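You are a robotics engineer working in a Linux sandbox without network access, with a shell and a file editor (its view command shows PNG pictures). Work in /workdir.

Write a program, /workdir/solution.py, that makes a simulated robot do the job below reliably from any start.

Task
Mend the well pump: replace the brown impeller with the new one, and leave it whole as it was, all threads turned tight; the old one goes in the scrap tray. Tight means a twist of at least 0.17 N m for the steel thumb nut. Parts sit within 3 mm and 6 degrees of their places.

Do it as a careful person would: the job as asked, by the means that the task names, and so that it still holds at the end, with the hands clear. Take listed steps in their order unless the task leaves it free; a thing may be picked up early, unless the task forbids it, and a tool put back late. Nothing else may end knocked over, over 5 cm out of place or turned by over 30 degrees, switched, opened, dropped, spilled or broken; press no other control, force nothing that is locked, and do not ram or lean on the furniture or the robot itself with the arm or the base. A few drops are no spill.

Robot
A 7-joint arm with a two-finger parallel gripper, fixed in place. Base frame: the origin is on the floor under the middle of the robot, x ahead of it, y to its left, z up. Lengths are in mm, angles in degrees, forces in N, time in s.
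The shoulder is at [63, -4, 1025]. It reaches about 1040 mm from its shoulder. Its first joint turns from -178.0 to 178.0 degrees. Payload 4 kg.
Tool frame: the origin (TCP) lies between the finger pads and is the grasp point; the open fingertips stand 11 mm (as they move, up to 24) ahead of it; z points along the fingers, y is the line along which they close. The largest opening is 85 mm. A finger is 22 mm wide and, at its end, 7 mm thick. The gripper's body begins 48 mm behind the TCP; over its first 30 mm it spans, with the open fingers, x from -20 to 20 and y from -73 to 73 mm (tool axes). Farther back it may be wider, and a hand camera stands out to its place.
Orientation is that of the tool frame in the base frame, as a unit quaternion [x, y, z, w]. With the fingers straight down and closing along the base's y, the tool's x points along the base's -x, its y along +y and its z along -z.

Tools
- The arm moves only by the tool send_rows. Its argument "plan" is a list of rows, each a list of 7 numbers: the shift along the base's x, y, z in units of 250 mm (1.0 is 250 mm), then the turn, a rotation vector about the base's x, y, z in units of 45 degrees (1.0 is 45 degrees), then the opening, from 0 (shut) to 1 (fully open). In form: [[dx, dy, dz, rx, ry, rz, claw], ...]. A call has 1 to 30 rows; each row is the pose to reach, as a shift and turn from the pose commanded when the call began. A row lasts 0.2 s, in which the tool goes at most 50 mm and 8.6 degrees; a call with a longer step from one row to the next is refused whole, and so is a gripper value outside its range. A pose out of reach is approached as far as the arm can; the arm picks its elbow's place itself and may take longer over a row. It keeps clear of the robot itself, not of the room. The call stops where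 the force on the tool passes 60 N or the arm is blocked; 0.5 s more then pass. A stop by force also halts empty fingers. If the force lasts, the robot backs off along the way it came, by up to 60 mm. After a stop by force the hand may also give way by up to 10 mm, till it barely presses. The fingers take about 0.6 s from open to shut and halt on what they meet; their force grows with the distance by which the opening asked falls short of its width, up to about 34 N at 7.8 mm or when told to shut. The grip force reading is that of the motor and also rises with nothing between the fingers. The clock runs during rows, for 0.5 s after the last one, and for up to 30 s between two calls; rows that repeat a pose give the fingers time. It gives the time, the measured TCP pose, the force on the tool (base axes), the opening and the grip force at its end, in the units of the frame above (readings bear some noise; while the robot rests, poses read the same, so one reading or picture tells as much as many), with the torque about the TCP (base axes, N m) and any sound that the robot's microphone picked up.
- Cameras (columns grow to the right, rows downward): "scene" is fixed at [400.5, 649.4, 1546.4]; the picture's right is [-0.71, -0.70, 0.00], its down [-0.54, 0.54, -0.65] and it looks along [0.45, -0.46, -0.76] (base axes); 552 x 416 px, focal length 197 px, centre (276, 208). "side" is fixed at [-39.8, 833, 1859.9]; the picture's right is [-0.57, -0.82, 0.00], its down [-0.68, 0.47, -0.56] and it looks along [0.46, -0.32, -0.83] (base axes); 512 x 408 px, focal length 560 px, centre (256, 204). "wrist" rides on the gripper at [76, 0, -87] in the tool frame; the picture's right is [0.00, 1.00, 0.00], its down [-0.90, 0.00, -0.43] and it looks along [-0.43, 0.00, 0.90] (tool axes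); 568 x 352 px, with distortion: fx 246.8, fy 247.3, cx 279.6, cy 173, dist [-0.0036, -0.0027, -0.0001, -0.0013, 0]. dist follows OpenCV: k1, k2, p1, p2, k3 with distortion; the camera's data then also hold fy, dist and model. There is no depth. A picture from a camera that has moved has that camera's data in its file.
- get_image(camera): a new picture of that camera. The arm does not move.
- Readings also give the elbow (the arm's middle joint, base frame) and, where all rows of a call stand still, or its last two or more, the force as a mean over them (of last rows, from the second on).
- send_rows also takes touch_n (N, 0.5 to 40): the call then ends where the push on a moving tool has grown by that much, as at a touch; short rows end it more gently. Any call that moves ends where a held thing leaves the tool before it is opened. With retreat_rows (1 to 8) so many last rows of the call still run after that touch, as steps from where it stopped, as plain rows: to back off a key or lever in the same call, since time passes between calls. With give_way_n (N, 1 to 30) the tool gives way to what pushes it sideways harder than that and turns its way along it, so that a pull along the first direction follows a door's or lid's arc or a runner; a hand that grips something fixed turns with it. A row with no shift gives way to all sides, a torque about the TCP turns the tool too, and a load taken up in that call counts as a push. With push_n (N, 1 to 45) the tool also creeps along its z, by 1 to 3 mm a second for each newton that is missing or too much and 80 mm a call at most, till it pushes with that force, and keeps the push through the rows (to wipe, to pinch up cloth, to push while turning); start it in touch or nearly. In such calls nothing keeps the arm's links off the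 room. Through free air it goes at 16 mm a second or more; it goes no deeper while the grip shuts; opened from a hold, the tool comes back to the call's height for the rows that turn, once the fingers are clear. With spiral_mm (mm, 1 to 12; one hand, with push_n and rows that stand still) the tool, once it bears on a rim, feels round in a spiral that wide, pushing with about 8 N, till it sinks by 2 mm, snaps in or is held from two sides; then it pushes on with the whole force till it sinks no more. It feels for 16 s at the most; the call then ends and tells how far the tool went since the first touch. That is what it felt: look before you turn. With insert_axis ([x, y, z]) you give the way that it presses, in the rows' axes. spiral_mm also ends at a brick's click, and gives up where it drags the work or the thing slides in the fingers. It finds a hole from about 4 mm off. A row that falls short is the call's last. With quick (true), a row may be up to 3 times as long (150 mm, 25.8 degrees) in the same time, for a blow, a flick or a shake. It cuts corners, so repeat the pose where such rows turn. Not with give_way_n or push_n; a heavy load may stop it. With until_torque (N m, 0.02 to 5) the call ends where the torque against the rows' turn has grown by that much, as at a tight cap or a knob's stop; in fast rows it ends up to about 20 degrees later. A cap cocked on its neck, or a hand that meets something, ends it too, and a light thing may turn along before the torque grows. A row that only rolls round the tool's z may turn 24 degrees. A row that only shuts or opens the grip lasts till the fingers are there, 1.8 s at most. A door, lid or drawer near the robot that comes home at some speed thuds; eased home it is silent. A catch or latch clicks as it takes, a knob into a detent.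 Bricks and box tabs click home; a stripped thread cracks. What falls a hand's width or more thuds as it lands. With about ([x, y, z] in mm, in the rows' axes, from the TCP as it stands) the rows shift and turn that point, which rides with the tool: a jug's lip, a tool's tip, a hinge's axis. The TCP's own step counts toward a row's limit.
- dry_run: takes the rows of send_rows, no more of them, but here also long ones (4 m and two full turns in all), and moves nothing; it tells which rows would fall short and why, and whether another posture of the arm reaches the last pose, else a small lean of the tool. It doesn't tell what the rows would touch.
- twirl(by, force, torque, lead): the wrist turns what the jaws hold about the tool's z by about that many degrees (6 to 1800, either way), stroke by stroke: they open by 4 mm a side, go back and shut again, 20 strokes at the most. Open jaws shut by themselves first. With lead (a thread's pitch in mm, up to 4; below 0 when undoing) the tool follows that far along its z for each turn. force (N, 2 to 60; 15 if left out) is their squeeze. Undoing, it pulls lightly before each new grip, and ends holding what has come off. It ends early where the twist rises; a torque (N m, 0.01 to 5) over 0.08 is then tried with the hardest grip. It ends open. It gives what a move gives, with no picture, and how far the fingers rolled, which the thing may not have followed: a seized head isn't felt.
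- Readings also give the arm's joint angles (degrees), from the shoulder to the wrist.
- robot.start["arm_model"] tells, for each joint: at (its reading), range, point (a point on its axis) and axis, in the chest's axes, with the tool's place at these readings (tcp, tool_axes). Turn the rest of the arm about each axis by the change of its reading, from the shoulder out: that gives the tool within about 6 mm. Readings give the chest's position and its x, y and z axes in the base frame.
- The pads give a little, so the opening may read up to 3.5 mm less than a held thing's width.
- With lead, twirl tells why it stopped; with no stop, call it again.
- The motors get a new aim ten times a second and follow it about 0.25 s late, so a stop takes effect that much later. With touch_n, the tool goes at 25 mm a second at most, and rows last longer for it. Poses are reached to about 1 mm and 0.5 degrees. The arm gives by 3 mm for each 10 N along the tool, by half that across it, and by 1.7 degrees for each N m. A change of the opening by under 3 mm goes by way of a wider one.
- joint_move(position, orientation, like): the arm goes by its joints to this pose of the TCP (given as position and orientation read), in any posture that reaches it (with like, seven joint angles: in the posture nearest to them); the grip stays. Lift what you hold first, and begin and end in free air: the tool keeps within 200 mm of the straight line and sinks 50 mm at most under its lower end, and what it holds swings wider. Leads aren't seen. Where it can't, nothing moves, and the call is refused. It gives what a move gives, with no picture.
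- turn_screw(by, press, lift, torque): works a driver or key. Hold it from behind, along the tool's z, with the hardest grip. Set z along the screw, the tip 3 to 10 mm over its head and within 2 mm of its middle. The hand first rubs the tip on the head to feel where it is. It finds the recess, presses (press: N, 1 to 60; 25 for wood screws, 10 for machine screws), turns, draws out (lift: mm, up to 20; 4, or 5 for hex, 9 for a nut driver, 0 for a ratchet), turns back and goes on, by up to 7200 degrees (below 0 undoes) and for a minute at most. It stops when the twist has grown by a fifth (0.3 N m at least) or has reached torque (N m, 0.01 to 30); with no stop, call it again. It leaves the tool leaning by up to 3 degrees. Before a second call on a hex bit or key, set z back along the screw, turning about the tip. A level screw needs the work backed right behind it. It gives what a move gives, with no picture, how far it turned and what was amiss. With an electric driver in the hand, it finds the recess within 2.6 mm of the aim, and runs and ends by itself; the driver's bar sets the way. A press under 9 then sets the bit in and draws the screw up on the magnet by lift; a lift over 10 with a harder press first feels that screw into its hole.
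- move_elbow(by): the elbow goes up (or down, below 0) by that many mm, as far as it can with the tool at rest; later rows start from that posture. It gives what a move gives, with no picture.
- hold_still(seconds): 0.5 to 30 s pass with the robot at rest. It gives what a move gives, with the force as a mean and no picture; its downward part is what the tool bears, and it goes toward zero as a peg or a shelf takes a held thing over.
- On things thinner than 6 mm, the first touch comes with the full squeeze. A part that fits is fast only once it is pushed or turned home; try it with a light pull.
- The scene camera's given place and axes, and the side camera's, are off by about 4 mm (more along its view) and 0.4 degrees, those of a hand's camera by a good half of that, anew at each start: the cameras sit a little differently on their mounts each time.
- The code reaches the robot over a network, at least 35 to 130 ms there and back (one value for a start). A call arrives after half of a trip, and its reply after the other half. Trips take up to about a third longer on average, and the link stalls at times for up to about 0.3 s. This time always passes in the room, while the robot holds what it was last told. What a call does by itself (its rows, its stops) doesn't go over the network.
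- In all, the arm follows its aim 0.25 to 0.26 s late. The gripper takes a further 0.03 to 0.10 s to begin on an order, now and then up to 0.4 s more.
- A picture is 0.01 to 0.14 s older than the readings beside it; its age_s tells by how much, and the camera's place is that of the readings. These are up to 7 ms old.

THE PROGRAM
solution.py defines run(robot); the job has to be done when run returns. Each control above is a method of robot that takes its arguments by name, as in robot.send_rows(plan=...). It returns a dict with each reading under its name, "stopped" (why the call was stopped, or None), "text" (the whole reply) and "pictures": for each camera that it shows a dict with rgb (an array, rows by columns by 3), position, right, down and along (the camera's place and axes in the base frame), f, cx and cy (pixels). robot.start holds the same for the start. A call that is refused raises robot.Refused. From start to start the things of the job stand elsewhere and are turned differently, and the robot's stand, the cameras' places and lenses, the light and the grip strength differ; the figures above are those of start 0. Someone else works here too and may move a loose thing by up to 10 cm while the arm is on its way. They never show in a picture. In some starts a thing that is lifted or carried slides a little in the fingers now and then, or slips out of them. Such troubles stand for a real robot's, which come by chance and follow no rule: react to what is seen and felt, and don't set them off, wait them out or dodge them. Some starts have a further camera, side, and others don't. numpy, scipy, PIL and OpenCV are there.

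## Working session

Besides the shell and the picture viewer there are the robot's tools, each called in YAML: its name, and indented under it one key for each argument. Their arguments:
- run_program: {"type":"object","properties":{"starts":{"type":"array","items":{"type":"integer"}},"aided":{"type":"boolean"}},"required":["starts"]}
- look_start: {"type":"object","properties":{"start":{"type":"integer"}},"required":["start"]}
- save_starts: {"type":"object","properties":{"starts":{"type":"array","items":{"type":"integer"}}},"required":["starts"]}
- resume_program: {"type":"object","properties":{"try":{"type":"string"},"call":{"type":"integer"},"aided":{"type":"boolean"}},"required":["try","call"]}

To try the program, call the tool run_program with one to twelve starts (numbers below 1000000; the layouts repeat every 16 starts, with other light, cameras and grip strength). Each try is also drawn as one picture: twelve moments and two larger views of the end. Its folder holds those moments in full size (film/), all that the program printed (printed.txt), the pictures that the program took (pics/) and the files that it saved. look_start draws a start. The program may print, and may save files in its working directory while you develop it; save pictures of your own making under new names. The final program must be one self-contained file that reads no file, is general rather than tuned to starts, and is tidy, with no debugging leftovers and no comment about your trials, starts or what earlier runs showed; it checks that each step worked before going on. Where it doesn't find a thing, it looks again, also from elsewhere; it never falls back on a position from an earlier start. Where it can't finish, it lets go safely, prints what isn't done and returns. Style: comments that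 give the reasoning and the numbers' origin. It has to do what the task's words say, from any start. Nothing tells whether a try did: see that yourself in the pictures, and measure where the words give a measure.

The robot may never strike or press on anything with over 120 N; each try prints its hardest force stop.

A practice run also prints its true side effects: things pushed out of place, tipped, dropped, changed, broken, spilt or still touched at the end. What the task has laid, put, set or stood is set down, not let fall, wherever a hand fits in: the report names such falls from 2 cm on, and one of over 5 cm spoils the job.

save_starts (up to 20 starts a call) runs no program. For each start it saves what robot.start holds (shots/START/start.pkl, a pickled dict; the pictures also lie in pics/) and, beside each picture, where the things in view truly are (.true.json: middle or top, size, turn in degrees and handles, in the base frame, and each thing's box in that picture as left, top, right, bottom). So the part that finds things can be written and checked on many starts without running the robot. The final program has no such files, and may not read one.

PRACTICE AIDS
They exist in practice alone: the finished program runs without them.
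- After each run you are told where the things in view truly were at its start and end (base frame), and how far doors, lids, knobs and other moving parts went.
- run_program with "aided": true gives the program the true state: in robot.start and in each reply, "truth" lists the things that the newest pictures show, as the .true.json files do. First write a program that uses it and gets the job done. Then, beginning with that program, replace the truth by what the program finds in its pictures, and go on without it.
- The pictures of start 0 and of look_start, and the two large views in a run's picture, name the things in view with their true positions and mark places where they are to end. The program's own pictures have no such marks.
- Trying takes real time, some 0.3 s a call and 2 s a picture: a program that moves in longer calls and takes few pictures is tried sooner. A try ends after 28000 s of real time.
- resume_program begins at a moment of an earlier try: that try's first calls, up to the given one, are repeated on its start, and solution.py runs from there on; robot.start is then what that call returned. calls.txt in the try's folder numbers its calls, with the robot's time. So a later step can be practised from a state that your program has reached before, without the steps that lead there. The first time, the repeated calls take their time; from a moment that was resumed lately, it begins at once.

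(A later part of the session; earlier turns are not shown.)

run_program:
  starts: [4002,4013,4004,4005,4006,4008]
  aided: true

```text
start 4002: the program ran to its end; ended at 1306 s after 698 calls; force stops 0; side effects: none; picture: runs/030_start4002/film.png
truly, at the start (base frame, mm): impeller middle [306.0, 384.0, 729.0], turned -161.0 degrees; steel sleeve middle [407.0, 392.0, 803.0], turned -45.0 degrees; brass pump head middle [407.0, 392.0, 859.0], turned -45.0 degrees; steel thumb nut middle [370.0, 429.0, 860.0], turned -45.0 degrees; steel thumb nut middle [443.0, 356.0, 860.0], turned -45.0 degrees; scrap tray top [256.0, 563.0, 724.0], turned 114.0 degrees
truly, at the end (base frame, mm): impeller middle [406.0, 393.0, 822.0], turned 134.0 degrees; steel sleeve middle [406.0, 393.0, 803.0], turned -44.0 degrees; brass pump head middle [406.0, 393.0, 859.0], turned -45.0 degrees; steel thumb nut middle [370.0, 429.0, 860.0], turned -85.0 degrees; steel thumb nut middle [443.0, 356.0, 860.0], turned 33.0 degrees; brown impeller middle [254.0, 563.0, 733.0], turned 25.0 degrees; scrap tray top [256.0, 563.0, 724.0], turned 114.0 degrees; scrap tray middle [256.0, 563.0, 734.0], turned 114.0 degrees; pump leaflet middle [601.0, 607.0, 853.0], turned -49.0 degrees
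The nut is neither in the fingers nor in its place; looking for it.
The nut is neither in the fingers nor in its place; looking for it.
The diffuser is neither in the fingers nor in its place; looking for it.
The head is neither in the fingers nor in its place; looking for it.
The nuts bear a twist of 0.40 and 0.36 N m.
The pump is mended.

start 4013: the program ran to its end; ended at 1253 s after 671 calls; force stops 0; side effects: pump worn was dropped, not set down; picture: runs/030_start4013/film.png
truly, at the start (base frame, mm): impeller middle [448.0, 540.0, 729.0], turned 75.0 degrees; steel sleeve middle [510.0, 465.0, 803.0], turned 0.0 degrees; brass pump head middle [510.0, 465.0, 859.0], turned 0.0 degrees; steel thumb nut middle [458.0, 465.0, 860.0], turned 0.0 degrees; steel thumb nut middle [562.0, 465.0, 860.0], turned 0.0 degrees; scrap tray top [281.0, 427.0, 724.0], turned 33.0 degrees; scrap tray middle [281.0, 427.0, 734.0], turned 33.0 degrees
truly, at the end (base frame, mm): impeller middle [510.0, 465.0, 822.0], turned 176.0 degrees; steel sleeve middle [510.0, 465.0, 803.0], turned -2.0 degrees; brass pump head middle [511.0, 465.0, 859.0], turned 0.0 degrees; steel thumb nut middle [458.0, 465.0, 860.0], turned -28.0 degrees; steel thumb nut middle [562.0, 465.0, 860.0], turned 27.0 degrees; brown impeller middle [281.0, 426.0, 733.0], turned -59.0 degrees; scrap tray top [281.0, 427.0, 724.0], turned 33.0 degrees; scrap tray middle [281.0, 427.0, 734.0], turned 33.0 degrees; pump leaflet middle [418.0, 764.0, 853.0], turned 14.0 degrees
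The sleeve is neither in the fingers nor in its place; looking for it.
The impeller is neither in the fingers nor in its place; looking for it.
The new impeller is neither in the fingers nor in its place; looking for it.
The diffuser is neither in the fingers nor in its place; looking for it.
The nuts bear a twist of 0.40 and 0.40 N m.
The pump is mended.

start 4004: the program ran to its end; ended at 1817 s after 923 calls; force stops 0; side effects: none; picture: runs/030_start4004/film.png
truly, at the start (base frame, mm): impeller middle [169.0, 480.0, 729.0], turned -48.0 degrees; steel sleeve middle [442.0, 428.0, 803.0], turned -45.0 degrees; brass pump head middle [442.0, 428.0, 859.0], turned -45.0 degrees; steel thumb nut middle [405.0, 464.0, 860.0], turned -45.0 degrees; steel thumb nut middle [479.0, 391.0, 860.0], turned -45.0 degrees; scrap tray top [317.0, 546.0, 724.0], turned -89.0 degrees
truly, at the end (base frame, mm): impeller middle [442.0, 428.0, 822.0], turned -161.0 degrees; steel sleeve middle [442.0, 428.0, 803.0], turned -41.0 degrees; brass pump head middle [443.0, 428.0, 859.0], turned -45.0 degrees; steel thumb nut middle [405.0, 464.0, 860.0], turned 97.0 degrees; steel thumb nut middle [479.0, 391.0, 860.0], turned -37.0 degrees; brown impeller middle [317.0, 543.0, 733.0], turned -10.0 degrees; scrap tray top [317.0, 546.0, 724.0], turned -89.0 degrees; scrap tray middle [317.0, 546.0, 734.0], turned -89.0 degrees; pump leaflet middle [575.0, 688.0, 853.0], turned -28.0 degrees
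The nut is neither in the fingers nor in its place; looking for it.
The nut is neither in the fingers nor in its place; looking for it.
The sleeve is neither in the fingers nor in its place; looking for it.
The diffuser is neither in the fingers nor in its place; looking for it.
The diffuser is neither in the fingers nor in its place; looking for it.
The nuts bear a twist of 0.42 and 0.33 N m.
The pump is mended.

start 4005: the program ran to its end; ended at 1126 s after 589 calls; force stops 0; side effects: none; picture: runs/030_start4005/film.png
truly, at the start (base frame, mm): impeller middle [373.0, 468.0, 729.0], turned 169.0 degrees; steel sleeve middle [477.0, 534.0, 803.0], turned -45.0 degrees; brass pump head middle [477.0, 534.0, 859.0], turned -45.0 degrees; steel thumb nut middle [441.0, 571.0, 860.0], turned -45.0 degrees; steel thumb nut middle [514.0, 497.0, 860.0], turned -45.0 degrees; scrap tray top [334.0, 678.0, 724.0], turned 38.0 degrees
truly, at the end (base frame, mm): impeller middle [477.0, 534.0, 822.0], turned -160.0 degrees; steel sleeve middle [477.0, 534.0, 803.0], turned -44.0 degrees; brass pump head middle [477.0, 533.0, 859.0], turned -45.0 degrees; steel thumb nut middle [441.0, 571.0, 860.0], turned 152.0 degrees; steel thumb nut middle [514.0, 497.0, 860.0], turned 119.0 degrees; brown impeller middle [334.0, 677.0, 733.0], turned -37.0 degrees; scrap tray top [334.0, 678.0, 724.0], turned 38.0 degrees; scrap tray middle [334.0, 678.0, 734.0], turned 38.0 degrees; pump leaflet middle [659.0, 749.0, 853.0], turned -64.0 degrees
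The nut is neither in the fingers nor in its place; looking for it.
The nut is neither in the fingers nor in its place; looking for it.
The nut is neither in the fingers nor in its place; looking for it.
The nuts bear a twist of 0.39 and 0.38 N m.
The pump is mended.

start 4006: the program ran to its end; ended at 960 s after 528 calls; force stops 0; side effects: none; picture: runs/030_start4006/film.png
truly, at the start (base frame, mm): impeller middle [295.0, 495.0, 729.0], turned -125.0 degrees; steel sleeve middle [477.0, 534.0, 803.0], turned -45.0 degrees; brass pump head middle [477.0, 534.0, 859.0], turned -45.0 degrees; steel thumb nut middle [441.0, 571.0, 860.0], turned -45.0 degrees; steel thumb nut middle [514.0, 497.0, 860.0], turned -45.0 degrees; scrap tray top [345.0, 668.0, 724.0], turned 75.0 degrees
truly, at the end (base frame, mm): impeller middle [477.0, 534.0, 822.0], turned 134.0 degrees; steel sleeve middle [477.0, 534.0, 803.0], turned -44.0 degrees; brass pump head middle [477.0, 534.0, 859.0], turned -45.0 degrees; steel thumb nut middle [441.0, 571.0, 860.0], turned 180.0 degrees; steel thumb nut middle [514.0, 497.0, 860.0], turned -38.0 degrees; brown impeller middle [344.0, 667.0, 733.0], turned -8.0 degrees; scrap tray top [345.0, 668.0, 724.0], turned 75.0 degrees; scrap tray middle [345.0, 668.0, 734.0], turned 75.0 degrees; pump leaflet middle [591.0, 815.0, 853.0], turned -64.0 degrees
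The nuts bear a twist of 0.36 and 0.39 N m.
The pump is mended.

start 4008: the program ran to its end; ended at 486 s after 212 calls; force stops 0; side effects: pump sleeve on the floor; picture: runs/030_start4008/film.png
truly, at the start (base frame, mm): impeller middle [399.0, 433.0, 729.0], turned 165.0 degrees; steel sleeve middle [477.0, 463.0, 803.0], turned -45.0 degrees; brass pump head middle [477.0, 463.0, 859.0], turned -45.0 degrees; steel thumb nut middle [441.0, 500.0, 860.0], turned -45.0 degrees; steel thumb nut middle [514.0, 426.0, 860.0], turned -45.0 degrees; scrap tray top [319.0, 555.0, 724.0], turned 56.0 degrees
truly, at the end (base frame, mm): black diffuser middle [477.0, 463.0, 785.0], turned -45.0 degrees; black diffuser middle [477.0, 463.0, 803.0], turned -45.0 degrees; impeller middle [399.0, 433.0, 729.0], turned 165.0 degrees; black diffuser middle [477.0, 463.0, 821.0], turned -45.0 degrees; steel sleeve middle [477.0, 574.0, 27.0], turned -118.0 degrees; brass pump head middle [610.0, 392.0, 747.0], turned -69.0 degrees; steel thumb nut middle [610.0, 307.0, 727.0], turned 150.0 degrees; steel thumb nut middle [561.0, 343.0, 727.0], turned 173.0 degrees; brown impeller middle [477.0, 463.0, 822.0], turned -45.0 degrees; scrap tray top [319.0, 555.0, 724.0], turned 56.0 degrees; scrap tray middle [319.0, 555.0, 734.0], turned 56.0 degrees; pump leaflet middle [714.0, 670.0, 853.0], turned -57.0 degrees
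The sleeve is neither in the fingers nor in its place; looking for it.
Stopped: the sleeve is not to be seen.
Not done: scrap the brown impeller, fit the new impeller, close the pump, tighten the nuts, check the scrap tray.
```

```bash
cd /workdir && ./build.sh final && cat src/a_base.py && sed -n 1,60p src/b_shapes.py && cat src/d_survey.py
```

```text
1934 solution.py
"""Mend the well pump: strip it down to the brown impeller, scrap that, fit the new one, build it up.

Lengths are in mm, angles in degrees, forces in N. The hand camera does all the measuring: it is
calibrated on the pump itself, and parts are then found by fitting their outlines to its pictures.
"""
import itertools
import math

import cv2
import numpy as np
from scipy import ndimage
from scipy.optimize import least_squares
from scipy.spatial.transform import Rotation

UP = np.array([0.0, 0.0, 1.0])


class Failed(Exception):
    """The job can't go on."""


class Lost(Exception):
    """The part that is being worked on has left the fingers, or is not where it was put."""


def wrap(angle, period=360):
    return (angle + period / 2) % period - period / 2


def heading(vector):
    return math.degrees(math.atan2(vector[1], vector[0]))


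def level(angle):
    """The level unit vector with this heading."""
    return np.array([math.cos(math.radians(angle)), math.sin(math.radians(angle)), 0.0])


def spin(*vector):
    return Rotation.from_rotvec(np.ravel(vector), degrees=True)


def length(vector):
    return float(np.linalg.norm(vector))


def between(a, b):
    """The angle between two vectors."""
    return math.degrees(math.atan2(length(np.cross(a, b)), np.dot(a, b)))


def best(found):
    """Of tuples that begin with a score, the one that scores highest."""
    return max(found, key=lambda one: one[0], default=(0.0, None))


def cheapest(options, surcharge):
    """Of (cost, option) pairs, the option that costs least with its surcharge; None if all are
    endless. The surcharge takes time to work out, so hopeless options are spared it."""
    least, chosen = math.inf, None
    for cost, option in sorted(options, key=lambda one: one[0]):
        if cost >= least:
            break
        cost += surcharge(option)
        if cost < least:
            least, chosen = cost, option
    return chosen


def lattice(step, *reaches):
    """Shifts in even steps, up to the given reach along x, y and z."""
    lines = [np.arange(-int(reach / step), int(reach / step) + 1) * step for reach in reaches]
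    return np.array(list(itertools.product(*lines)), float)


class Pose:
    """A place and a turn; called with points in its own axes, it gives them in the outer ones."""

    def __init__(self, place, turn=Rotation.identity()):
        self.place, self.turn = np.array(place, float), turn

    def __call__(self, points):
        return np.asarray(points, float) @ self.turn.as_matrix().T + self.place

    def __mul__(self, inner):
        return Pose(self(inner.place), self.turn * inner.turn)

    def inverse(self):
        return Pose(-self.turn.inv().apply(self.place), self.turn.inv())

    def shifted(self, by):
        return Pose(self.place + by, self.turn)

    def turned(self, turn, about):
        return Pose(about, turn) * self.shifted(-about)

    @property
    def axis(self):
        return self.turn.apply(UP)

    @property
    def yaw(self):
        return heading(self.turn.apply([1, 0, 0]))

    @property
    def tilt(self):
        return between(self.axis, UP)


def upright(place, yaw=0.0):
    return Pose(place, spin(yaw * UP))


# ---------------------------------------------------------------- the shapes of the things

class Prism:
    """An upright prism; its section is a circle (given by a radius) or a convex polygon.
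    One that is cut out is open at its 'top', at its 'bottom', or right 'through'."""

    def __init__(self, section, low, high, u=0.0, cut=None):
        self.round = np.isscalar(section)
        self.section = section if self.round else np.array(section, float)
        self.low, self.high, self.middle, self.cut = low, high, np.array([u, 0.0]), cut

    def distance(self, points):
        """How far outside the points are (below 0: inside); exact near the faces."""
        flat = points[..., :2] - self.middle
        if self.round:
            side = np.hypot(flat[..., 0], flat[..., 1]) - self.section
        else:
            run = np.roll(self.section, -1, 0) - self.section
            out = run[:, ::-1] * [1, -1] / np.linalg.norm(run, axis=1)[:, None]
            side = (flat @ out.T - (out * self.section).sum(1)).max(-1)
        low = -math.inf if self.cut in ('bottom', 'through') else self.low
        high = math.inf if self.cut in ('top', 'through') else self.high
        return np.maximum(side, np.maximum(low - points[..., 2], points[..., 2] - high))

    def edges(self, eye, gap):
        """Short strokes (start, end) along both rims and the upright edges, as seen from eye."""
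        if self.round:
            steps = max(16, int(2 * math.pi * self.section / gap))
            angles = np.linspace(0, 2 * math.pi, steps + 1)
            rim = self.section * np.c_[np.cos(angles), np.sin(angles)]
            to_eye = eye[:2] - self.middle
            aside = math.degrees(math.acos(min(1, self.section / (length(to_eye) + 1e-9))))
            posts = [self.section * level(heading(to_eye) + s * aside)[:2] for s in (-1, 1) if aside]
        else:
            posts = self.section
            rim = np.vstack([np.linspace(a, b, max(4, int(length(b - a) / gap)), endpoint=False)
                             for a, b in zip(posts, np.roll(posts, -1, 0))] + [posts[:1]])
        lines = [np.c_[rim + self.middle, np.full(len(rim), z)] for z in (self.low, self.high)]
        steps = max(2, int((self.high - self.low) / gap / 2))
        lines += [np.linspace([*(p + self.middle), self.low], [*(p + self.middle), self.high], steps)
                  for p in posts]
        return np.vstack([line[:-1] for line in lines]), np.vstack([line[1:] for line in lines])


def hexagon(across_flats):
    """Two of its flats face along x."""
    return [across_flats / math.sqrt(3) * level(30 + 60 * k)[:2] for k in range(6)]


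def oblong(long, wide):
    return np.array([[1, -1], [1, 1], [-1, 1], [-1, -1]]) * [long / 2, wide / 2]


class Shape:
    """Prisms put together or cut out. The origin is the middle of the underside."""

    def __init__(self, *prisms):
        self.prisms = prisms
        self.height = max(p.high for p in prisms if not p.cut)
        self.radius = max(p.section if p.round else length(p.section[0]) for p in prisms)
def calibrate(views, pump):
    """Find the hand camera's mounting error and the pump's pose together, from the round marks
    that several views share. Gives (mount, pose, the marks' miss in pixels)."""
    screws = [(SCREW, np.array(place, float)) for place in SCREWS]
    tops = [(NUT, np.array([u, 0.0, NUT_SEAT])) for u in (-ROD_SPAN, ROD_SPAN)]
    tops.append((SPOUT, np.array([0.0, 0.0, HEAD_SEAT + HEAD.height - SPOUT.height])))
    body = np.vstack([HEAD.cloud + HEAD_SEAT * UP, SLEEVE.cloud + SLEEVE_SEAT * UP]
                     + [NUT.cloud + place for _, place in tops[:2]])
    state = np.r_[np.zeros(6), pump.place, pump.yaw]
    spread = np.array([2.5] * 3 + [0.3] * 3)  # how far such a camera is said to be off

    def apply(state):
        for view in views:
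            view.remount(state[:6])
        return upright(state[6:9], state[9])

    def misses(state):
        pose = apply(state)
        return np.ravel([view.pixels(pose(mark)) - pixel for view, mark, pixel in sightings])

    # The screws stand alone on the blue, so they can be told from far off; the rest follows.
    for marks, reach in ((screws, 12), (screws + tops, 4), (screws + tops, 1)):
        pump, sightings = apply(state), []
        for view in views:
            view.cover(pump(body))
            for shape, place in marks:
                score, pose = search([view], shape, [pump * Pose(place)], lattice(0.7, reach, reach, 0))
                if score > 0.45:
                    top = shape.height * UP
                    pose = fit([view], shape, pose, [1, 1, 0, 0, 0, 0])
                    sightings.append((view, place + top, view.pixels(pose(top))))
        if len(sightings) < 6:
            return np.zeros(6), pump, math.inf
        for scale in (3, 1, 0.3):
            state = least_squares(lambda s: np.r_[misses(s), 0.3 * s[:6] / spread], state,
                                  loss='cauchy', f_scale=scale).x
    miss = np.linalg.norm(misses(state).reshape(-1, 2), axis=1)
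    # Of the marks in all views, a dozen must agree.
    return state[:6], apply(state), np.sort(miss)[11] if len(miss) > 11 else math.inf
```

```bash
cd /workdir && cat src/e_hand.py; python -m pyflakes solution.py 2>&1 | head; grep -n -i -E "trial|start [0-9]|earlier run|debug|TODO|open\(|pickle|truth" solution.py
```

```text
# ---------------------------------------------------------------- the arm

def hand_down(place, yaw):
    """The tool with its fingers straight down; yaw is the way that its camera looks."""
    return Pose(place, spin(yaw * UP) * Rotation.from_quat([0, 1, 0, 0]))


def facing(tool):
    """The yaw of a tool, also of one that leans."""
    return heading(tool.turn.apply([0, 1, 0])) - 90


def lean(tool):
    return 180 - tool.tilt


def hand_balls(opening):
    """The hand and the wrist as balls (x, y, z, radius) in the tool's axes."""
    half, tip = opening / 2, fingertip(opening)
    balls = [(0, y, -67, 22) for y in (-53, -27, 0, 27, 53)]                      # the palm
    balls += [(x, y, -98, 24) for x, y in ((0, -48), (0, 48), (-22, -20), (-22, 20), (22, -20), (22, 20))]
    balls += [(58, 0, -96, 26), (82, 0, -96, 26), (30, 0, -147, 32), (62, -22, -147, 28), (62, 22, -147, 28)]  # cameras
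    balls += [(0, 0, z, 50) for z in range(-150, -351, -50)]                      # the wrist
    for side in (-1, 1):                                                          # pads, then links
        balls += [(x, side * (half + 3.5), tip - back, 3.7) for x in (-7.5, 0, 7.5) for back in (3.7, 11, 18)]
        balls += [(x, side * (half + 8), tip - back, 6) for x in (-5, 5) for back in (12, 21)]
        balls += [(x, side * (half + 11), tip - back, 10) for x in (-6, 6) for back in (30, 42)]
        balls += [(0, side * (half + 18), -40, 20)]
    return np.array(balls, float)


def lowest(tool, opening):
    """The height of the hand's lowest point, less a margin for what its balls leave out."""
    balls = hand_balls(opening)
    return (tool(balls[:, :3])[:, 2] - 1.35 * balls[:, 3]).min()


class Arm:
    """The arm's model, which tells beforehand what its joints will do."""

    def __init__(self, start):
        model = start['arm_model']
        self.at, self.axes, self.limits = (np.array(model[key], float) for key in ('at', 'axis', 'range'))
        self.points = np.array(model['point']) + start['chest position']
        self.tcp, self.tool_axes = np.array(model['tcp']) + start['chest position'], np.transpose(model['tool_axes'])
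        self.shoulder = np.array([*self.points[0, :2], self.points[1, 2]])

    def links(self, joints):
        """The tool's place and axes at these joint angles, and each joint's place and axis."""
        turn, shift, points, axes = np.eye(3), np.zeros(3), [], []
        for point, axis, angle in zip(self.points, self.axes, np.radians(joints - self.at)):
            points.append(turn @ point + shift)
            axes.append(turn @ axis)
            turn = turn @ cv2.Rodrigues(axis * angle)[0]
            shift = points[-1] - turn @ point
        return turn @ self.tcp + shift, turn @ self.tool_axes, np.array(points), np.array(axes)

    def follow(self, joints, path):
        """The joint angles and the elbow's place along a path. The joints move no more than they must."""
        for goal in path:
            place, turn, points, axes = self.links(joints)
            effect = np.r_[np.cross(axes, place - points).T / 1000, axes.T]
            miss = np.r_[(goal.place - place) / 1000, cv2.Rodrigues(goal.turn.as_matrix() @ turn.T)[0].ravel()]
            joints = joints + np.degrees(effect.T @ np.linalg.solve(effect @ effect.T + 1e-4 * np.eye(6), miss))
            yield joints, points[3]


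class Hand:
    """Moves the tool. Rows count from the pose last commanded, so that one is kept in aim."""

    TWIST = 150  # the last joint ends at 175 degrees
    UPPER_ARM, FOREARM, WRIST = 421, 315, 310  # from the shoulder to the TCP, by the arm's model
    REACH = 725  # from the shoulder to the wrist, with the elbow still a little bent

    def __init__(self, robot):
        self.robot, self.now = robot, robot.start
        self.arm = Arm(robot.start)
        self.shoulder = self.arm.shoulder
        self.aim, self.asked = self.pose, 85.0
        self.mount = np.zeros(6)
        self.load = None  # the part that is in the fingers

    @property
    def pose(self):
        return Pose(self.now['position'], Rotation.from_quat(self.now['orientation']))

    @property
    def opening(self):
        return self.now['opening']

    def bearing(self, place):
        return heading(place - self.shoulder)

    def twist(self, tool):
        """About where the last joint stands for this pose; 0 with the camera on the far side."""
        return wrap(facing(tool) - self.bearing(tool.place) + 180)

    def twisted(self, place, twist):
        return hand_down(place, self.bearing(place) + 180 + twist)

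    def reaches(self, tool):
        """Whether the arm gets there with its elbow up, and its wrist neither straight nor at an end."""
        out = tool([0, 0, -self.WRIST]) - self.shoulder
        span = length(out)
        if not 320 < span <= self.REACH:
            return False
        dip = math.acos((span ** 2 + self.FOREARM ** 2 - self.UPPER_ARM ** 2) / (2 * span * self.FOREARM))
        forearm = spin(math.degrees(dip) * level(heading(out) + 90)).apply(out / span)
        return (25 < between(forearm, tool.axis) < 112
                and between(np.cross(tool.axis, forearm), tool.turn.apply([0, 1, 0])) <= self.TWIST + 1)

    def within_reach(self, tool):
        """The pose, drawn in toward the robot as far as the arm's length needs."""
        out = tool([0, 0, -self.WRIST]) - self.shoulder
        most = math.sqrt(max((self.REACH - 5) ** 2 - out[2] ** 2, 1))
        return tool.shifted(-out * [1, 1, 0] * max(0, 1 - most / length(out[:2])))

    def send(self, steps, opening=None, **options):
        """Run rows of (shift, rotation vector). Tells whether they ran to their end."""
        self.asked = self.asked if opening is None else min(opening, 85)
        self.now = self.robot.send_rows(
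            plan=[[*map(float, np.r_[shift / 250, turn / 45, self.asked / 85])] for shift, turn in steps],
            **options)
        shift, turn = steps[-1]
        self.aim = Pose(self.aim.place + shift, spin(turn) * self.aim.turn)
        short = self.now['stopped'] or 'out of reach' in self.now['text']
        if short or 'push_n' in options:
            self.aim = self.pose
        if self.load and self.opening < self.load.gripped - 3:
            # The part has gone, or it has slid to where it is thinner. Let the fingers come to rest.
            self.now = self.robot.hold_still(seconds=1)
            if self.opening < 6:
                raise Lost
            self.load.gripped = self.opening
        return not short

    def path(self, start, goal, joint, step=45):
        """The rows' poses on a straight line, turning the way round that spares the last joint, which
        stands at about this angle. Leaning swings the whole arm, so that goes at half speed."""
        turn = (self.twist(goal) - joint - wrap(self.twist(start) - joint)
                + wrap(self.bearing(goal.place) - self.bearing(start.place)))
        if abs(self.twist(goal)) > self.TWIST + 15:
            turn = wrap(turn)
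        tip = (spin(-turn * UP) * goal.turn * start.turn.inv()).as_rotvec(degrees=True)
        count = math.ceil(max(length(goal.place - start.place) / step, (abs(turn) + 2 * length(tip)) / 8.3, 1))
        return [Pose(start.place + (goal.place - start.place) * t, spin(turn * t * UP) * spin(tip * t) * start.turn)
                for t in np.arange(1, count + 1) / count]

    def elbows(self, goal, height):
        """Where the elbow goes if the hand crosses at this height, leans, and comes down to the goal.
        None if a joint nears its end, or the wrist nearly straightens, which makes the arm swing wildly."""
        joints, over = np.array(self.now['joint angles']), Pose([*goal.place[:2], height], goal.turn)
        down, over = map(self.within_reach, (hand_down(over.place, facing(goal)), over))
        path = (self.path(self.aim, down, joints[6])[::-2][::-1] + self.path(down, over, self.twist(down))
                + self.path(over, goal, self.twist(goal)))
        joints, elbows = map(np.array, zip(*self.arm.follow(joints, path)))
        low, high = self.arm.limits.T
        return elbows if (joints > low + 3).all() and (joints < high - 1).all() and joints[:, 5].min() > 25 else None

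    def move(self, goal, opening=None, step=45, rest=0, **options):
        """Straight to the goal. Tells whether the rows ran to their end."""
        path = self.path(self.aim, goal, self.now['joint angles'][6], step)
        batch = 20  # rows; their rotation vectors must stay under half a turn
        while path:
            steps = [(p.place - self.aim.place, (p.turn * self.aim.turn.inv()).as_rotvec(degrees=True))
                     for p in path[:batch]]
            path = path[batch:]
            if not self.send(steps + steps[-1:] * (0 if path else rest), opening, **options):
                # A slip that is already known of may still stop the next call.
                slipped = 'left the tool' in (self.now['stopped'] or '')
                return slipped and self.move(goal, opening, step, rest, **options)
        return True

    def straighten(self):
        """Bring the elbow in line and ahead of the shoulder. An arm that starts out otherwise may have
        its first joint turned about, and would come to that joint's end over the table."""
        joints, place = self.now['joint angles'], self.pose.place
        if joints[1] > 2 and abs(joints[2]) < 20:
            return
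        bearing, twist = self.bearing(place), float(np.clip(joints[6], -120, 120))
        # Closer in than 380 mm, the upper arm stands about upright.
        self.aim = self.twisted(place + max(0, 380 - length((place - self.shoulder)[:2])) * level(bearing), twist)
        self.now = self.robot.joint_move(position=self.aim.place.tolist(), orientation=self.aim.turn.as_quat().tolist(),
                                         like=[bearing, 15, 0, 80, 0, 90, twist])

    def mind_elbow(self):
        """The elbow drifts aside as the hand turns to and fro. At its highest it is in line again."""
        aside = wrap(self.bearing(np.array(self.now['elbow'])) - self.bearing(self.aim.place))
        twist = self.twist(self.aim)  # which swings it by 0.08 times as much, but that comes back
        if abs(aside + 0.08 * twist) > 9 and abs(twist) < 65 and lean(self.aim) < 15:
            self.now = self.robot.move_elbow(by=250)

    def settle(self):
        """Put the aim right, in free air. Half of the miss is taken for its error; the rest is
        the joints' friction, which leaves the tool up to a millimetre off, each time another way."""
        miss = (self.pose.turn * self.aim.turn.inv()).as_rotvec(degrees=True)
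        self.aim = Pose((self.aim.place + self.pose.place) / 2, spin(miss / 2) * self.aim.turn)

    def fly(self, goal, opening=None, step=45):
        """Through free air, to rest at the goal. A load goes at half speed, so as not to be flung."""
        for _ in range(2):
            self.move(goal, opening, min(step, 22) if self.load else step, rest=1)
            if length(self.pose.place - goal.place) < 4 or 'out of reach' in self.now['text']:
                return
            self.aim = self.pose
        if length(self.pose.place - goal.place) > 8:
            raise Failed('the arm is held up')

    def rise(self, by, step=12, **options):
        return self.move(self.aim.shifted(by * UP), step=step, **options)

    def creep(self, goal, stops, back=UP):
        """To the goal by way of stops so far back from it. Tells whether nothing was touched."""
        for stop in stops:
            if not self.move(goal.shifted(stop * back), step=5, touch_n=8):
                return False
            self.settle()
        return True

    def roll(self, angle, rise=0.0, step=12, **options):
        """Turn about the tool's axis, anticlockwise from above, and rise meanwhile."""
        count = math.ceil(abs(angle) / step)
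        return self.send([(-self.aim.axis * rise * t, -self.aim.axis * angle * t)
                          for t in np.arange(1, count + 1) / count], **options)

    def fingers(self, opening):
        if opening:
            self.load = None
        self.send([(np.zeros(3), np.zeros(3))], opening)

    def look(self):
        picture = self.robot.get_image(camera='wrist')['pictures']['wrist']
        return View(picture, self.mount, self.pose, self.opening)
python3.13: No module named pyflakes
```

```bash
cd /workdir && cat src/c_view.py
```

```text
# ---------------------------------------------------------------- pictures

def pick(image, pixels):
    """The image's values at these (column, row) places, interpolated; 0 outside of it."""
    flat = pixels.reshape(-1, 2).astype(np.float32)
    flat = np.vstack([flat, np.zeros((512 - len(flat) % 512, 2), np.float32)]).reshape(-1, 512, 2)
    values = cv2.remap(image, flat, None, cv2.INTER_LINEAR).reshape(-1, *image.shape[2:])
    return values[:pixels[..., 0].size].reshape(pixels.shape[:-1] + image.shape[2:])


def ramp(value, low, high):
    return np.clip((value - low) / (high - low), 0, 1)


class View:
    """One picture with its camera. mount is the camera's error: a shift and a turn in its axes."""

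    FAIR_EDGE = 0.03  # slope of the log brightness per pixel; the grain gives about 0.005

    def __init__(self, picture, mount=np.zeros(6), tool=None, opening=85.0):
        axes = np.array([picture['right'], picture['down'], picture['along']], float).T
        self.told = Pose(picture['position'], Rotation.from_matrix(axes))
        self.focal = np.array([picture['f'], picture.get('fy', picture['f'])])
        self.centre = np.array([picture['cx'], picture['cy']])
        self.lens = picture.get('dist', np.zeros(5))
        self.tool, self.opening = tool, opening
        self.remount(mount)
        # Most of any picture is grey table and wall, which gives the camera's colour cast.
        rgb = np.asarray(picture['rgb'], np.float32)[..., :3]
        grey = rgb[(np.ptp(rgb, axis=2) < 0.3 * rgb.max(2)) & (rgb.min(2) > 70)]
        cast = np.median(grey / grey.mean(1, keepdims=True), 0) if len(grey) > 500 else np.ones(3)
        self.rgb, self.glare = (rgb / cast).astype(np.float32), ramp(rgb[..., :2].min(2), 205, 225)
        logs = cv2.GaussianBlur(np.log(self.rgb + 25), (0, 0), 0.6)
        gx, gy = (cv2.Scharr(logs, -1, *order) / 32 for order in ((1, 0), (0, 1)))
        self.slopes = np.dstack([(gx * gx).mean(2), (gx * gy).mean(2), (gy * gy).mean(2)])
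        self.rough_slopes = cv2.GaussianBlur(self.slopes, (0, 0), 1.5)  # edges that count 2 or 3 pixels off
        self.nearness = np.zeros(rgb.shape[:2], np.float32)

    def remount(self, mount):
        self.camera = self.told * Pose(mount[:3], spin(mount[3:]))

    def pixels(self, points):
        seen = (np.asarray(points, float) - self.camera.place) @ self.camera.turn.as_matrix()
        x, y = (np.clip(seen[..., k] / np.maximum(seen[..., 2], 1), -2, 2) for k in (0, 1))
        k1, k2, p1, p2, k3 = self.lens
        r = x * x + y * y
        gain = 1 + r * (k1 + r * (k2 + r * k3))
        bent = np.stack([x * gain + 2 * p1 * x * y + p2 * (r + 2 * x * x),
                         y * gain + 2 * p2 * x * y + p1 * (r + 2 * y * y)], -1)
        return bent * self.focal + self.centre

    def within(self, pixels):
        return ((pixels > 3) & (pixels < np.array(self.rgb.shape[1::-1]) - 4)).all(-1)

    def cover(self, points):
        """Take note of things that stand in the picture, given as points on their skins."""
        pixels = self.pixels(points)
        inside = self.within(pixels)
        columns, rows = np.rint(pixels[inside]).astype(int).T
        self.nearness[:] = 0
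        np.maximum.at(self.nearness, (rows, columns),
                      1 / np.linalg.norm(points[inside] - self.camera.place, axis=1))
        self.nearness = cv2.dilate(self.nearness, np.ones((7, 7), np.uint8))

    def shows(self, points):
        """Which points are in the picture, and not behind those things or the robot's own hand."""
        pixels = self.pixels(points)
        distance = np.linalg.norm(points - self.camera.place, axis=-1)
        clear = self.within(pixels) & (pick(self.nearness, pixels) * (distance - 8) < 1)
        if self.tool is None:
            return clear
        half, tip = self.opening / 2, fingertip(self.opening)
        boxes = [([-22, -45, -90], [22, 45, -43])]  # the palm
        for side in (-1, 1):  # each pad and its links, a little over their size
            for x, near, far, low in ((12.5, half - 0.3, half + 10, tip + 1.5),
                                      (16, half + 2, half + 21, tip - 20),
                                      (21, min(half, 5), 75, tip - 40)):
                boxes.append(([-x, min(side * near, side * far), -60],
                              [x, max(side * near, side * far), low]))
        into = self.tool.inverse()
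        eye = into(self.camera.place)
        sight = into(points) - eye + 1e-9
        for corners in boxes:
            a, b = ((np.array(corner) - eye) / sight for corner in corners)
            enter, leave = np.minimum(a, b).max(-1), np.maximum(a, b).min(-1)
            clear &= (enter > leave) | (enter > 1) | (leave < 0)
        return clear

    def tint(self, name):
        """How well each pixel has one of the job's colours, from 0 to 1."""
        r, g, b = np.moveaxis(self.rgb / (self.rgb.sum(2, keepdims=True) + 30), 2, 0)
        green = (g - b) / (np.abs(r - b) + 0.01)  # 0 for red, 1 for yellow
        return {'blue': lambda: ramp(b - r, 0.08, 0.16) * ramp(g - r, 0.03, 0.07),
                'red': lambda: ramp(r - g, 0.07, 0.13) * ramp(green, 0.25, 0.15),
                'brown': lambda: ramp(r - b, 0.1, 0.2) * ramp(green, 0.15, 0.25) * ramp(green, 0.6, 0.5),
                'brass': lambda: ramp(r - b, 0.1, 0.2) * ramp(green, 0.45, 0.55)}[name]().astype(np.float32)

    def bare(self, seeds):
        """The pixels of bare table: the smooth patches of one hue that hold many of the seeds."""
        logs = cv2.GaussianBlur(np.log(self.rgb + 25), (0, 0), 1.2)
        slope = np.hypot(*(np.abs(cv2.Scharr(logs, -1, *order)).mean(2) / 32 for order in ((1, 0), (0, 1))))
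        hue = cv2.GaussianBlur(logs[..., ::2] - logs[..., 1:2], (0, 0), 2)
        smooth = slope < 0.014  # soft shadows stay under this
        columns, rows = self.pixels(seeds[self.shows(seeds)]).astype(int).T
        rows, columns = rows[smooth[rows, columns]], columns[smooth[rows, columns]]
        if len(rows) < 20:
            return np.zeros(smooth.shape, np.float32)
        smooth &= np.linalg.norm(hue - np.median(hue[rows, columns], 0), axis=2) < 0.045
        patches, count = ndimage.label(ndimage.binary_opening(smooth, iterations=2))
        votes = np.bincount(patches[rows, columns], minlength=count + 1)
        votes[0] = 0
        return (votes > 0.2 * votes.max())[patches].astype(np.float32)

    def edge(self, pixels, normals, rough=False):
        """The picture's slope across an edge that is thought to be here, and along it."""
        xx, xy, yy = np.moveaxis(pick(self.rough_slopes if rough else self.slopes, pixels), -1, 0)
        across = xx * normals[..., 0] ** 2 + 2 * xy * normals.prod(-1) + yy * normals[..., 1] ** 2
        return np.sqrt(np.maximum(across, 0)), np.sqrt(np.maximum(xx + yy - across, 0))

    def outline(self, shape, pose):
        """The shape's edge points as it would stand at pose, and their normals in the picture."""
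        points, ways = shape.outline(pose.inverse()(self.camera.place))
        points, ways = pose(points), pose.turn.apply(ways)
        ways = self.pixels(points + ways) - self.pixels(points)
        return points, ways[:, ::-1] * [1, -1] / (np.linalg.norm(ways, axis=1)[:, None] + 1e-9)

    def match(self, shape, pose, shifts, rough=False):
        """For each shift of the pose: how much of the shape's outline is there, from 0 to 1."""
        points, normals = self.outline(shape, pose)
        shown = np.flatnonzero(self.shows(points))
        if len(shown) < 8:
            return np.zeros(len(shifts))
        used = shown[::max(1, len(shown) // 50)] if rough else shown
        across, along = self.edge(self.pixels(points[used] + shifts[:, None]), normals[used], rough)
        sharp = np.maximum(across - 1.5 * along, 0)
        # What is mostly hidden can't score well.
        return (sharp / (sharp + self.FAIR_EDGE)).mean(1) * min(1, len(shown) / (0.6 * len(points)))

    def pulls(self, shape, posed, amounts, window):
        """For the outline's points at posed(amounts): how far off the nearest edge is, how well
        that is seen, and how the six amounts move them toward it (all in pixels)."""
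        points, normals = self.outline(shape, posed(amounts))
        shown = self.shows(points)
        points, normals, offsets = points[shown], normals[shown], np.arange(-24, 25) / 4
        pixels = self.pixels(points)
        across, along = self.edge(pixels[:, None] + normals[:, None] * offsets[:, None], normals[:, None])
        across = ndimage.gaussian_filter1d(across, 1.6, axis=1)
        peaks = np.maximum(across - along, 0) * (across == ndimage.maximum_filter1d(across, 5, 1))
        peaks[:, np.abs(offsets) >= max(3, 1.2 * window)] = 0
        peaks = peaks / (peaks + self.FAIR_EDGE) * np.exp(-(offsets / window) ** 2 / 2)
        own = posed(amounts).inverse()(points)
        effect = np.stack([((self.pixels(posed(amounts + 0.01 * e)(own)) - pixels) * normals).sum(1)
                           for e in np.eye(6)], 1) / 0.01
        return offsets[peaks.argmax(1)], peaks.max(1), effect


def match(views, shape, pose):
    return search(views, shape, [pose], np.zeros((1, 3)))[0]


def search(views, shape, poses, shifts, rough=False):
    """The best (match, pose) among these poses, each tried with all the shifts."""
    scores = np.mean([[view.match(shape, pose, shifts, rough) for pose in poses] for view in views], 0)
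    which, where = np.unravel_index(scores.argmax(), scores.shape)
    return scores.max(), poses[which].shifted(shifts[where])


def fit(views, shape, pose, spread, axes=Rotation.identity(), rough=False):
    """Draw the outline onto the nearest edges. spread tells how far off the pose may be:
    three shifts and three turns (about the shape's middle) in the given axes."""
    def posed(amounts):
        shift, turn = (axes.apply(x) for x in np.reshape(amounts * spread, (2, 3)))
        return pose.turned(spin(turn), pose(shape.middle)).shifted(shift)

    amounts = np.zeros(6)
    for window in (5, 3.5) * rough + (2.5, 1.8, 1.3, 1.3):
        gaps, trust, effect = map(np.concatenate, zip(*(view.pulls(shape, posed, amounts, window) for view in views)))
        change = np.zeros(6)
        for _ in range(6):
            # Neighbouring points err alike, so each counts as good to only a pixel.
            weighted = effect.T * trust / (1 + ((gaps - effect @ change) / (window / 3)) ** 2)
            change = np.linalg.solve(weighted @ effect + np.eye(6), weighted @ gaps - amounts)
        amounts += change
    return posed(amounts)


class Grid:
    """Square cells on a level plane, round a middle."""

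    def __init__(self, middle, reach, cell):
        self.cell, self.corner = cell, np.array(middle[:2]) - reach
        self.x, self.y = np.indices((int(2 * reach / cell) + 1,) * 2) * cell + self.corner[:, None, None]

    def at(self, z):
        return np.dstack([self.x, self.y, np.full(self.x.shape, float(z))])

    def place(self, index, z):
        return np.array([self.x.flat[index], self.y.flat[index], z])

    def cells(self, points):
        """The rows and columns of the cells under these points."""
        index = np.rint((points[..., :2] - self.corner) / self.cell).astype(int)
        return tuple(np.moveaxis(np.clip(index, 0, len(self.x) - 1), -1, 0))

    def away(self, mask):
        """Each cell's distance from the nearest one in the mask."""
        return ndimage.distance_transform_edt(~mask) * self.cell if mask.any() else np.full(mask.shape, 1e3)

    def off(self, place):
        return np.hypot(self.x - place[0], self.y - place[1])

    def outside(self, pose, long, wide):
        """Each cell's distance from an oblong at this pose (below 0: inside)."""
        over = np.abs(pose.inverse()(self.at(pose.place[2]))[..., :2]) - [long / 2, wide / 2]
        return np.linalg.norm(np.maximum(over, 0), axis=2) + np.minimum(over.max(2), 0)

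    def stamp(self, yaw, long, wide, rim=0):
        """A filter for the mean over an oblong, or with rim (up to 16) over a band that runs round it."""
        small = Grid([0, 0], self.cell * math.ceil((math.hypot(long, wide) / 2 + 32) / self.cell), self.cell)
        gap = small.outside(upright([0, 0, 0], yaw), long, wide)
        weights = np.abs(gap - rim) <= rim / 2 if rim else ramp(gap, self.cell / 2, -self.cell / 2)
        return (weights / weights.sum()).astype(np.float32)


def spot_pump(views, grid, heights, yaws):
    """The best (score, pose) for a blue plate with a brass bar high over it. The leaflet's
    drawings have both colours too, but not at both heights."""
    tints = [(view.tint('blue'), view.tint('brass')) for view in views]
    found = []
    stamps = [(grid.stamp(yaw, *PLATE[:2]), grid.stamp(yaw, *PLATE[:2], rim=16), grid.stamp(yaw, 90, 30))
              for yaw in yaws]
    for z in heights:
        planes = [(pick(blue, view.pixels(grid.at(z + PLATE[2]))),
                   pick(brass, view.pixels(grid.at(z + NUT_SEAT))))
                  for view, (blue, brass) in zip(views, tints)]
        for yaw, (plate, band, bar) in zip(yaws, stamps):
            score = np.mean([np.sqrt(np.maximum(cv2.filter2D(blue, -1, plate) - cv2.filter2D(blue, -1, band), 0)
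                                     * np.maximum(cv2.filter2D(brass, -1, bar), 0))
                             for blue, brass in planes], 0)
            found.append((score.max(), upright(grid.place(score.argmax(), z), yaw)))
    return best(found)
```

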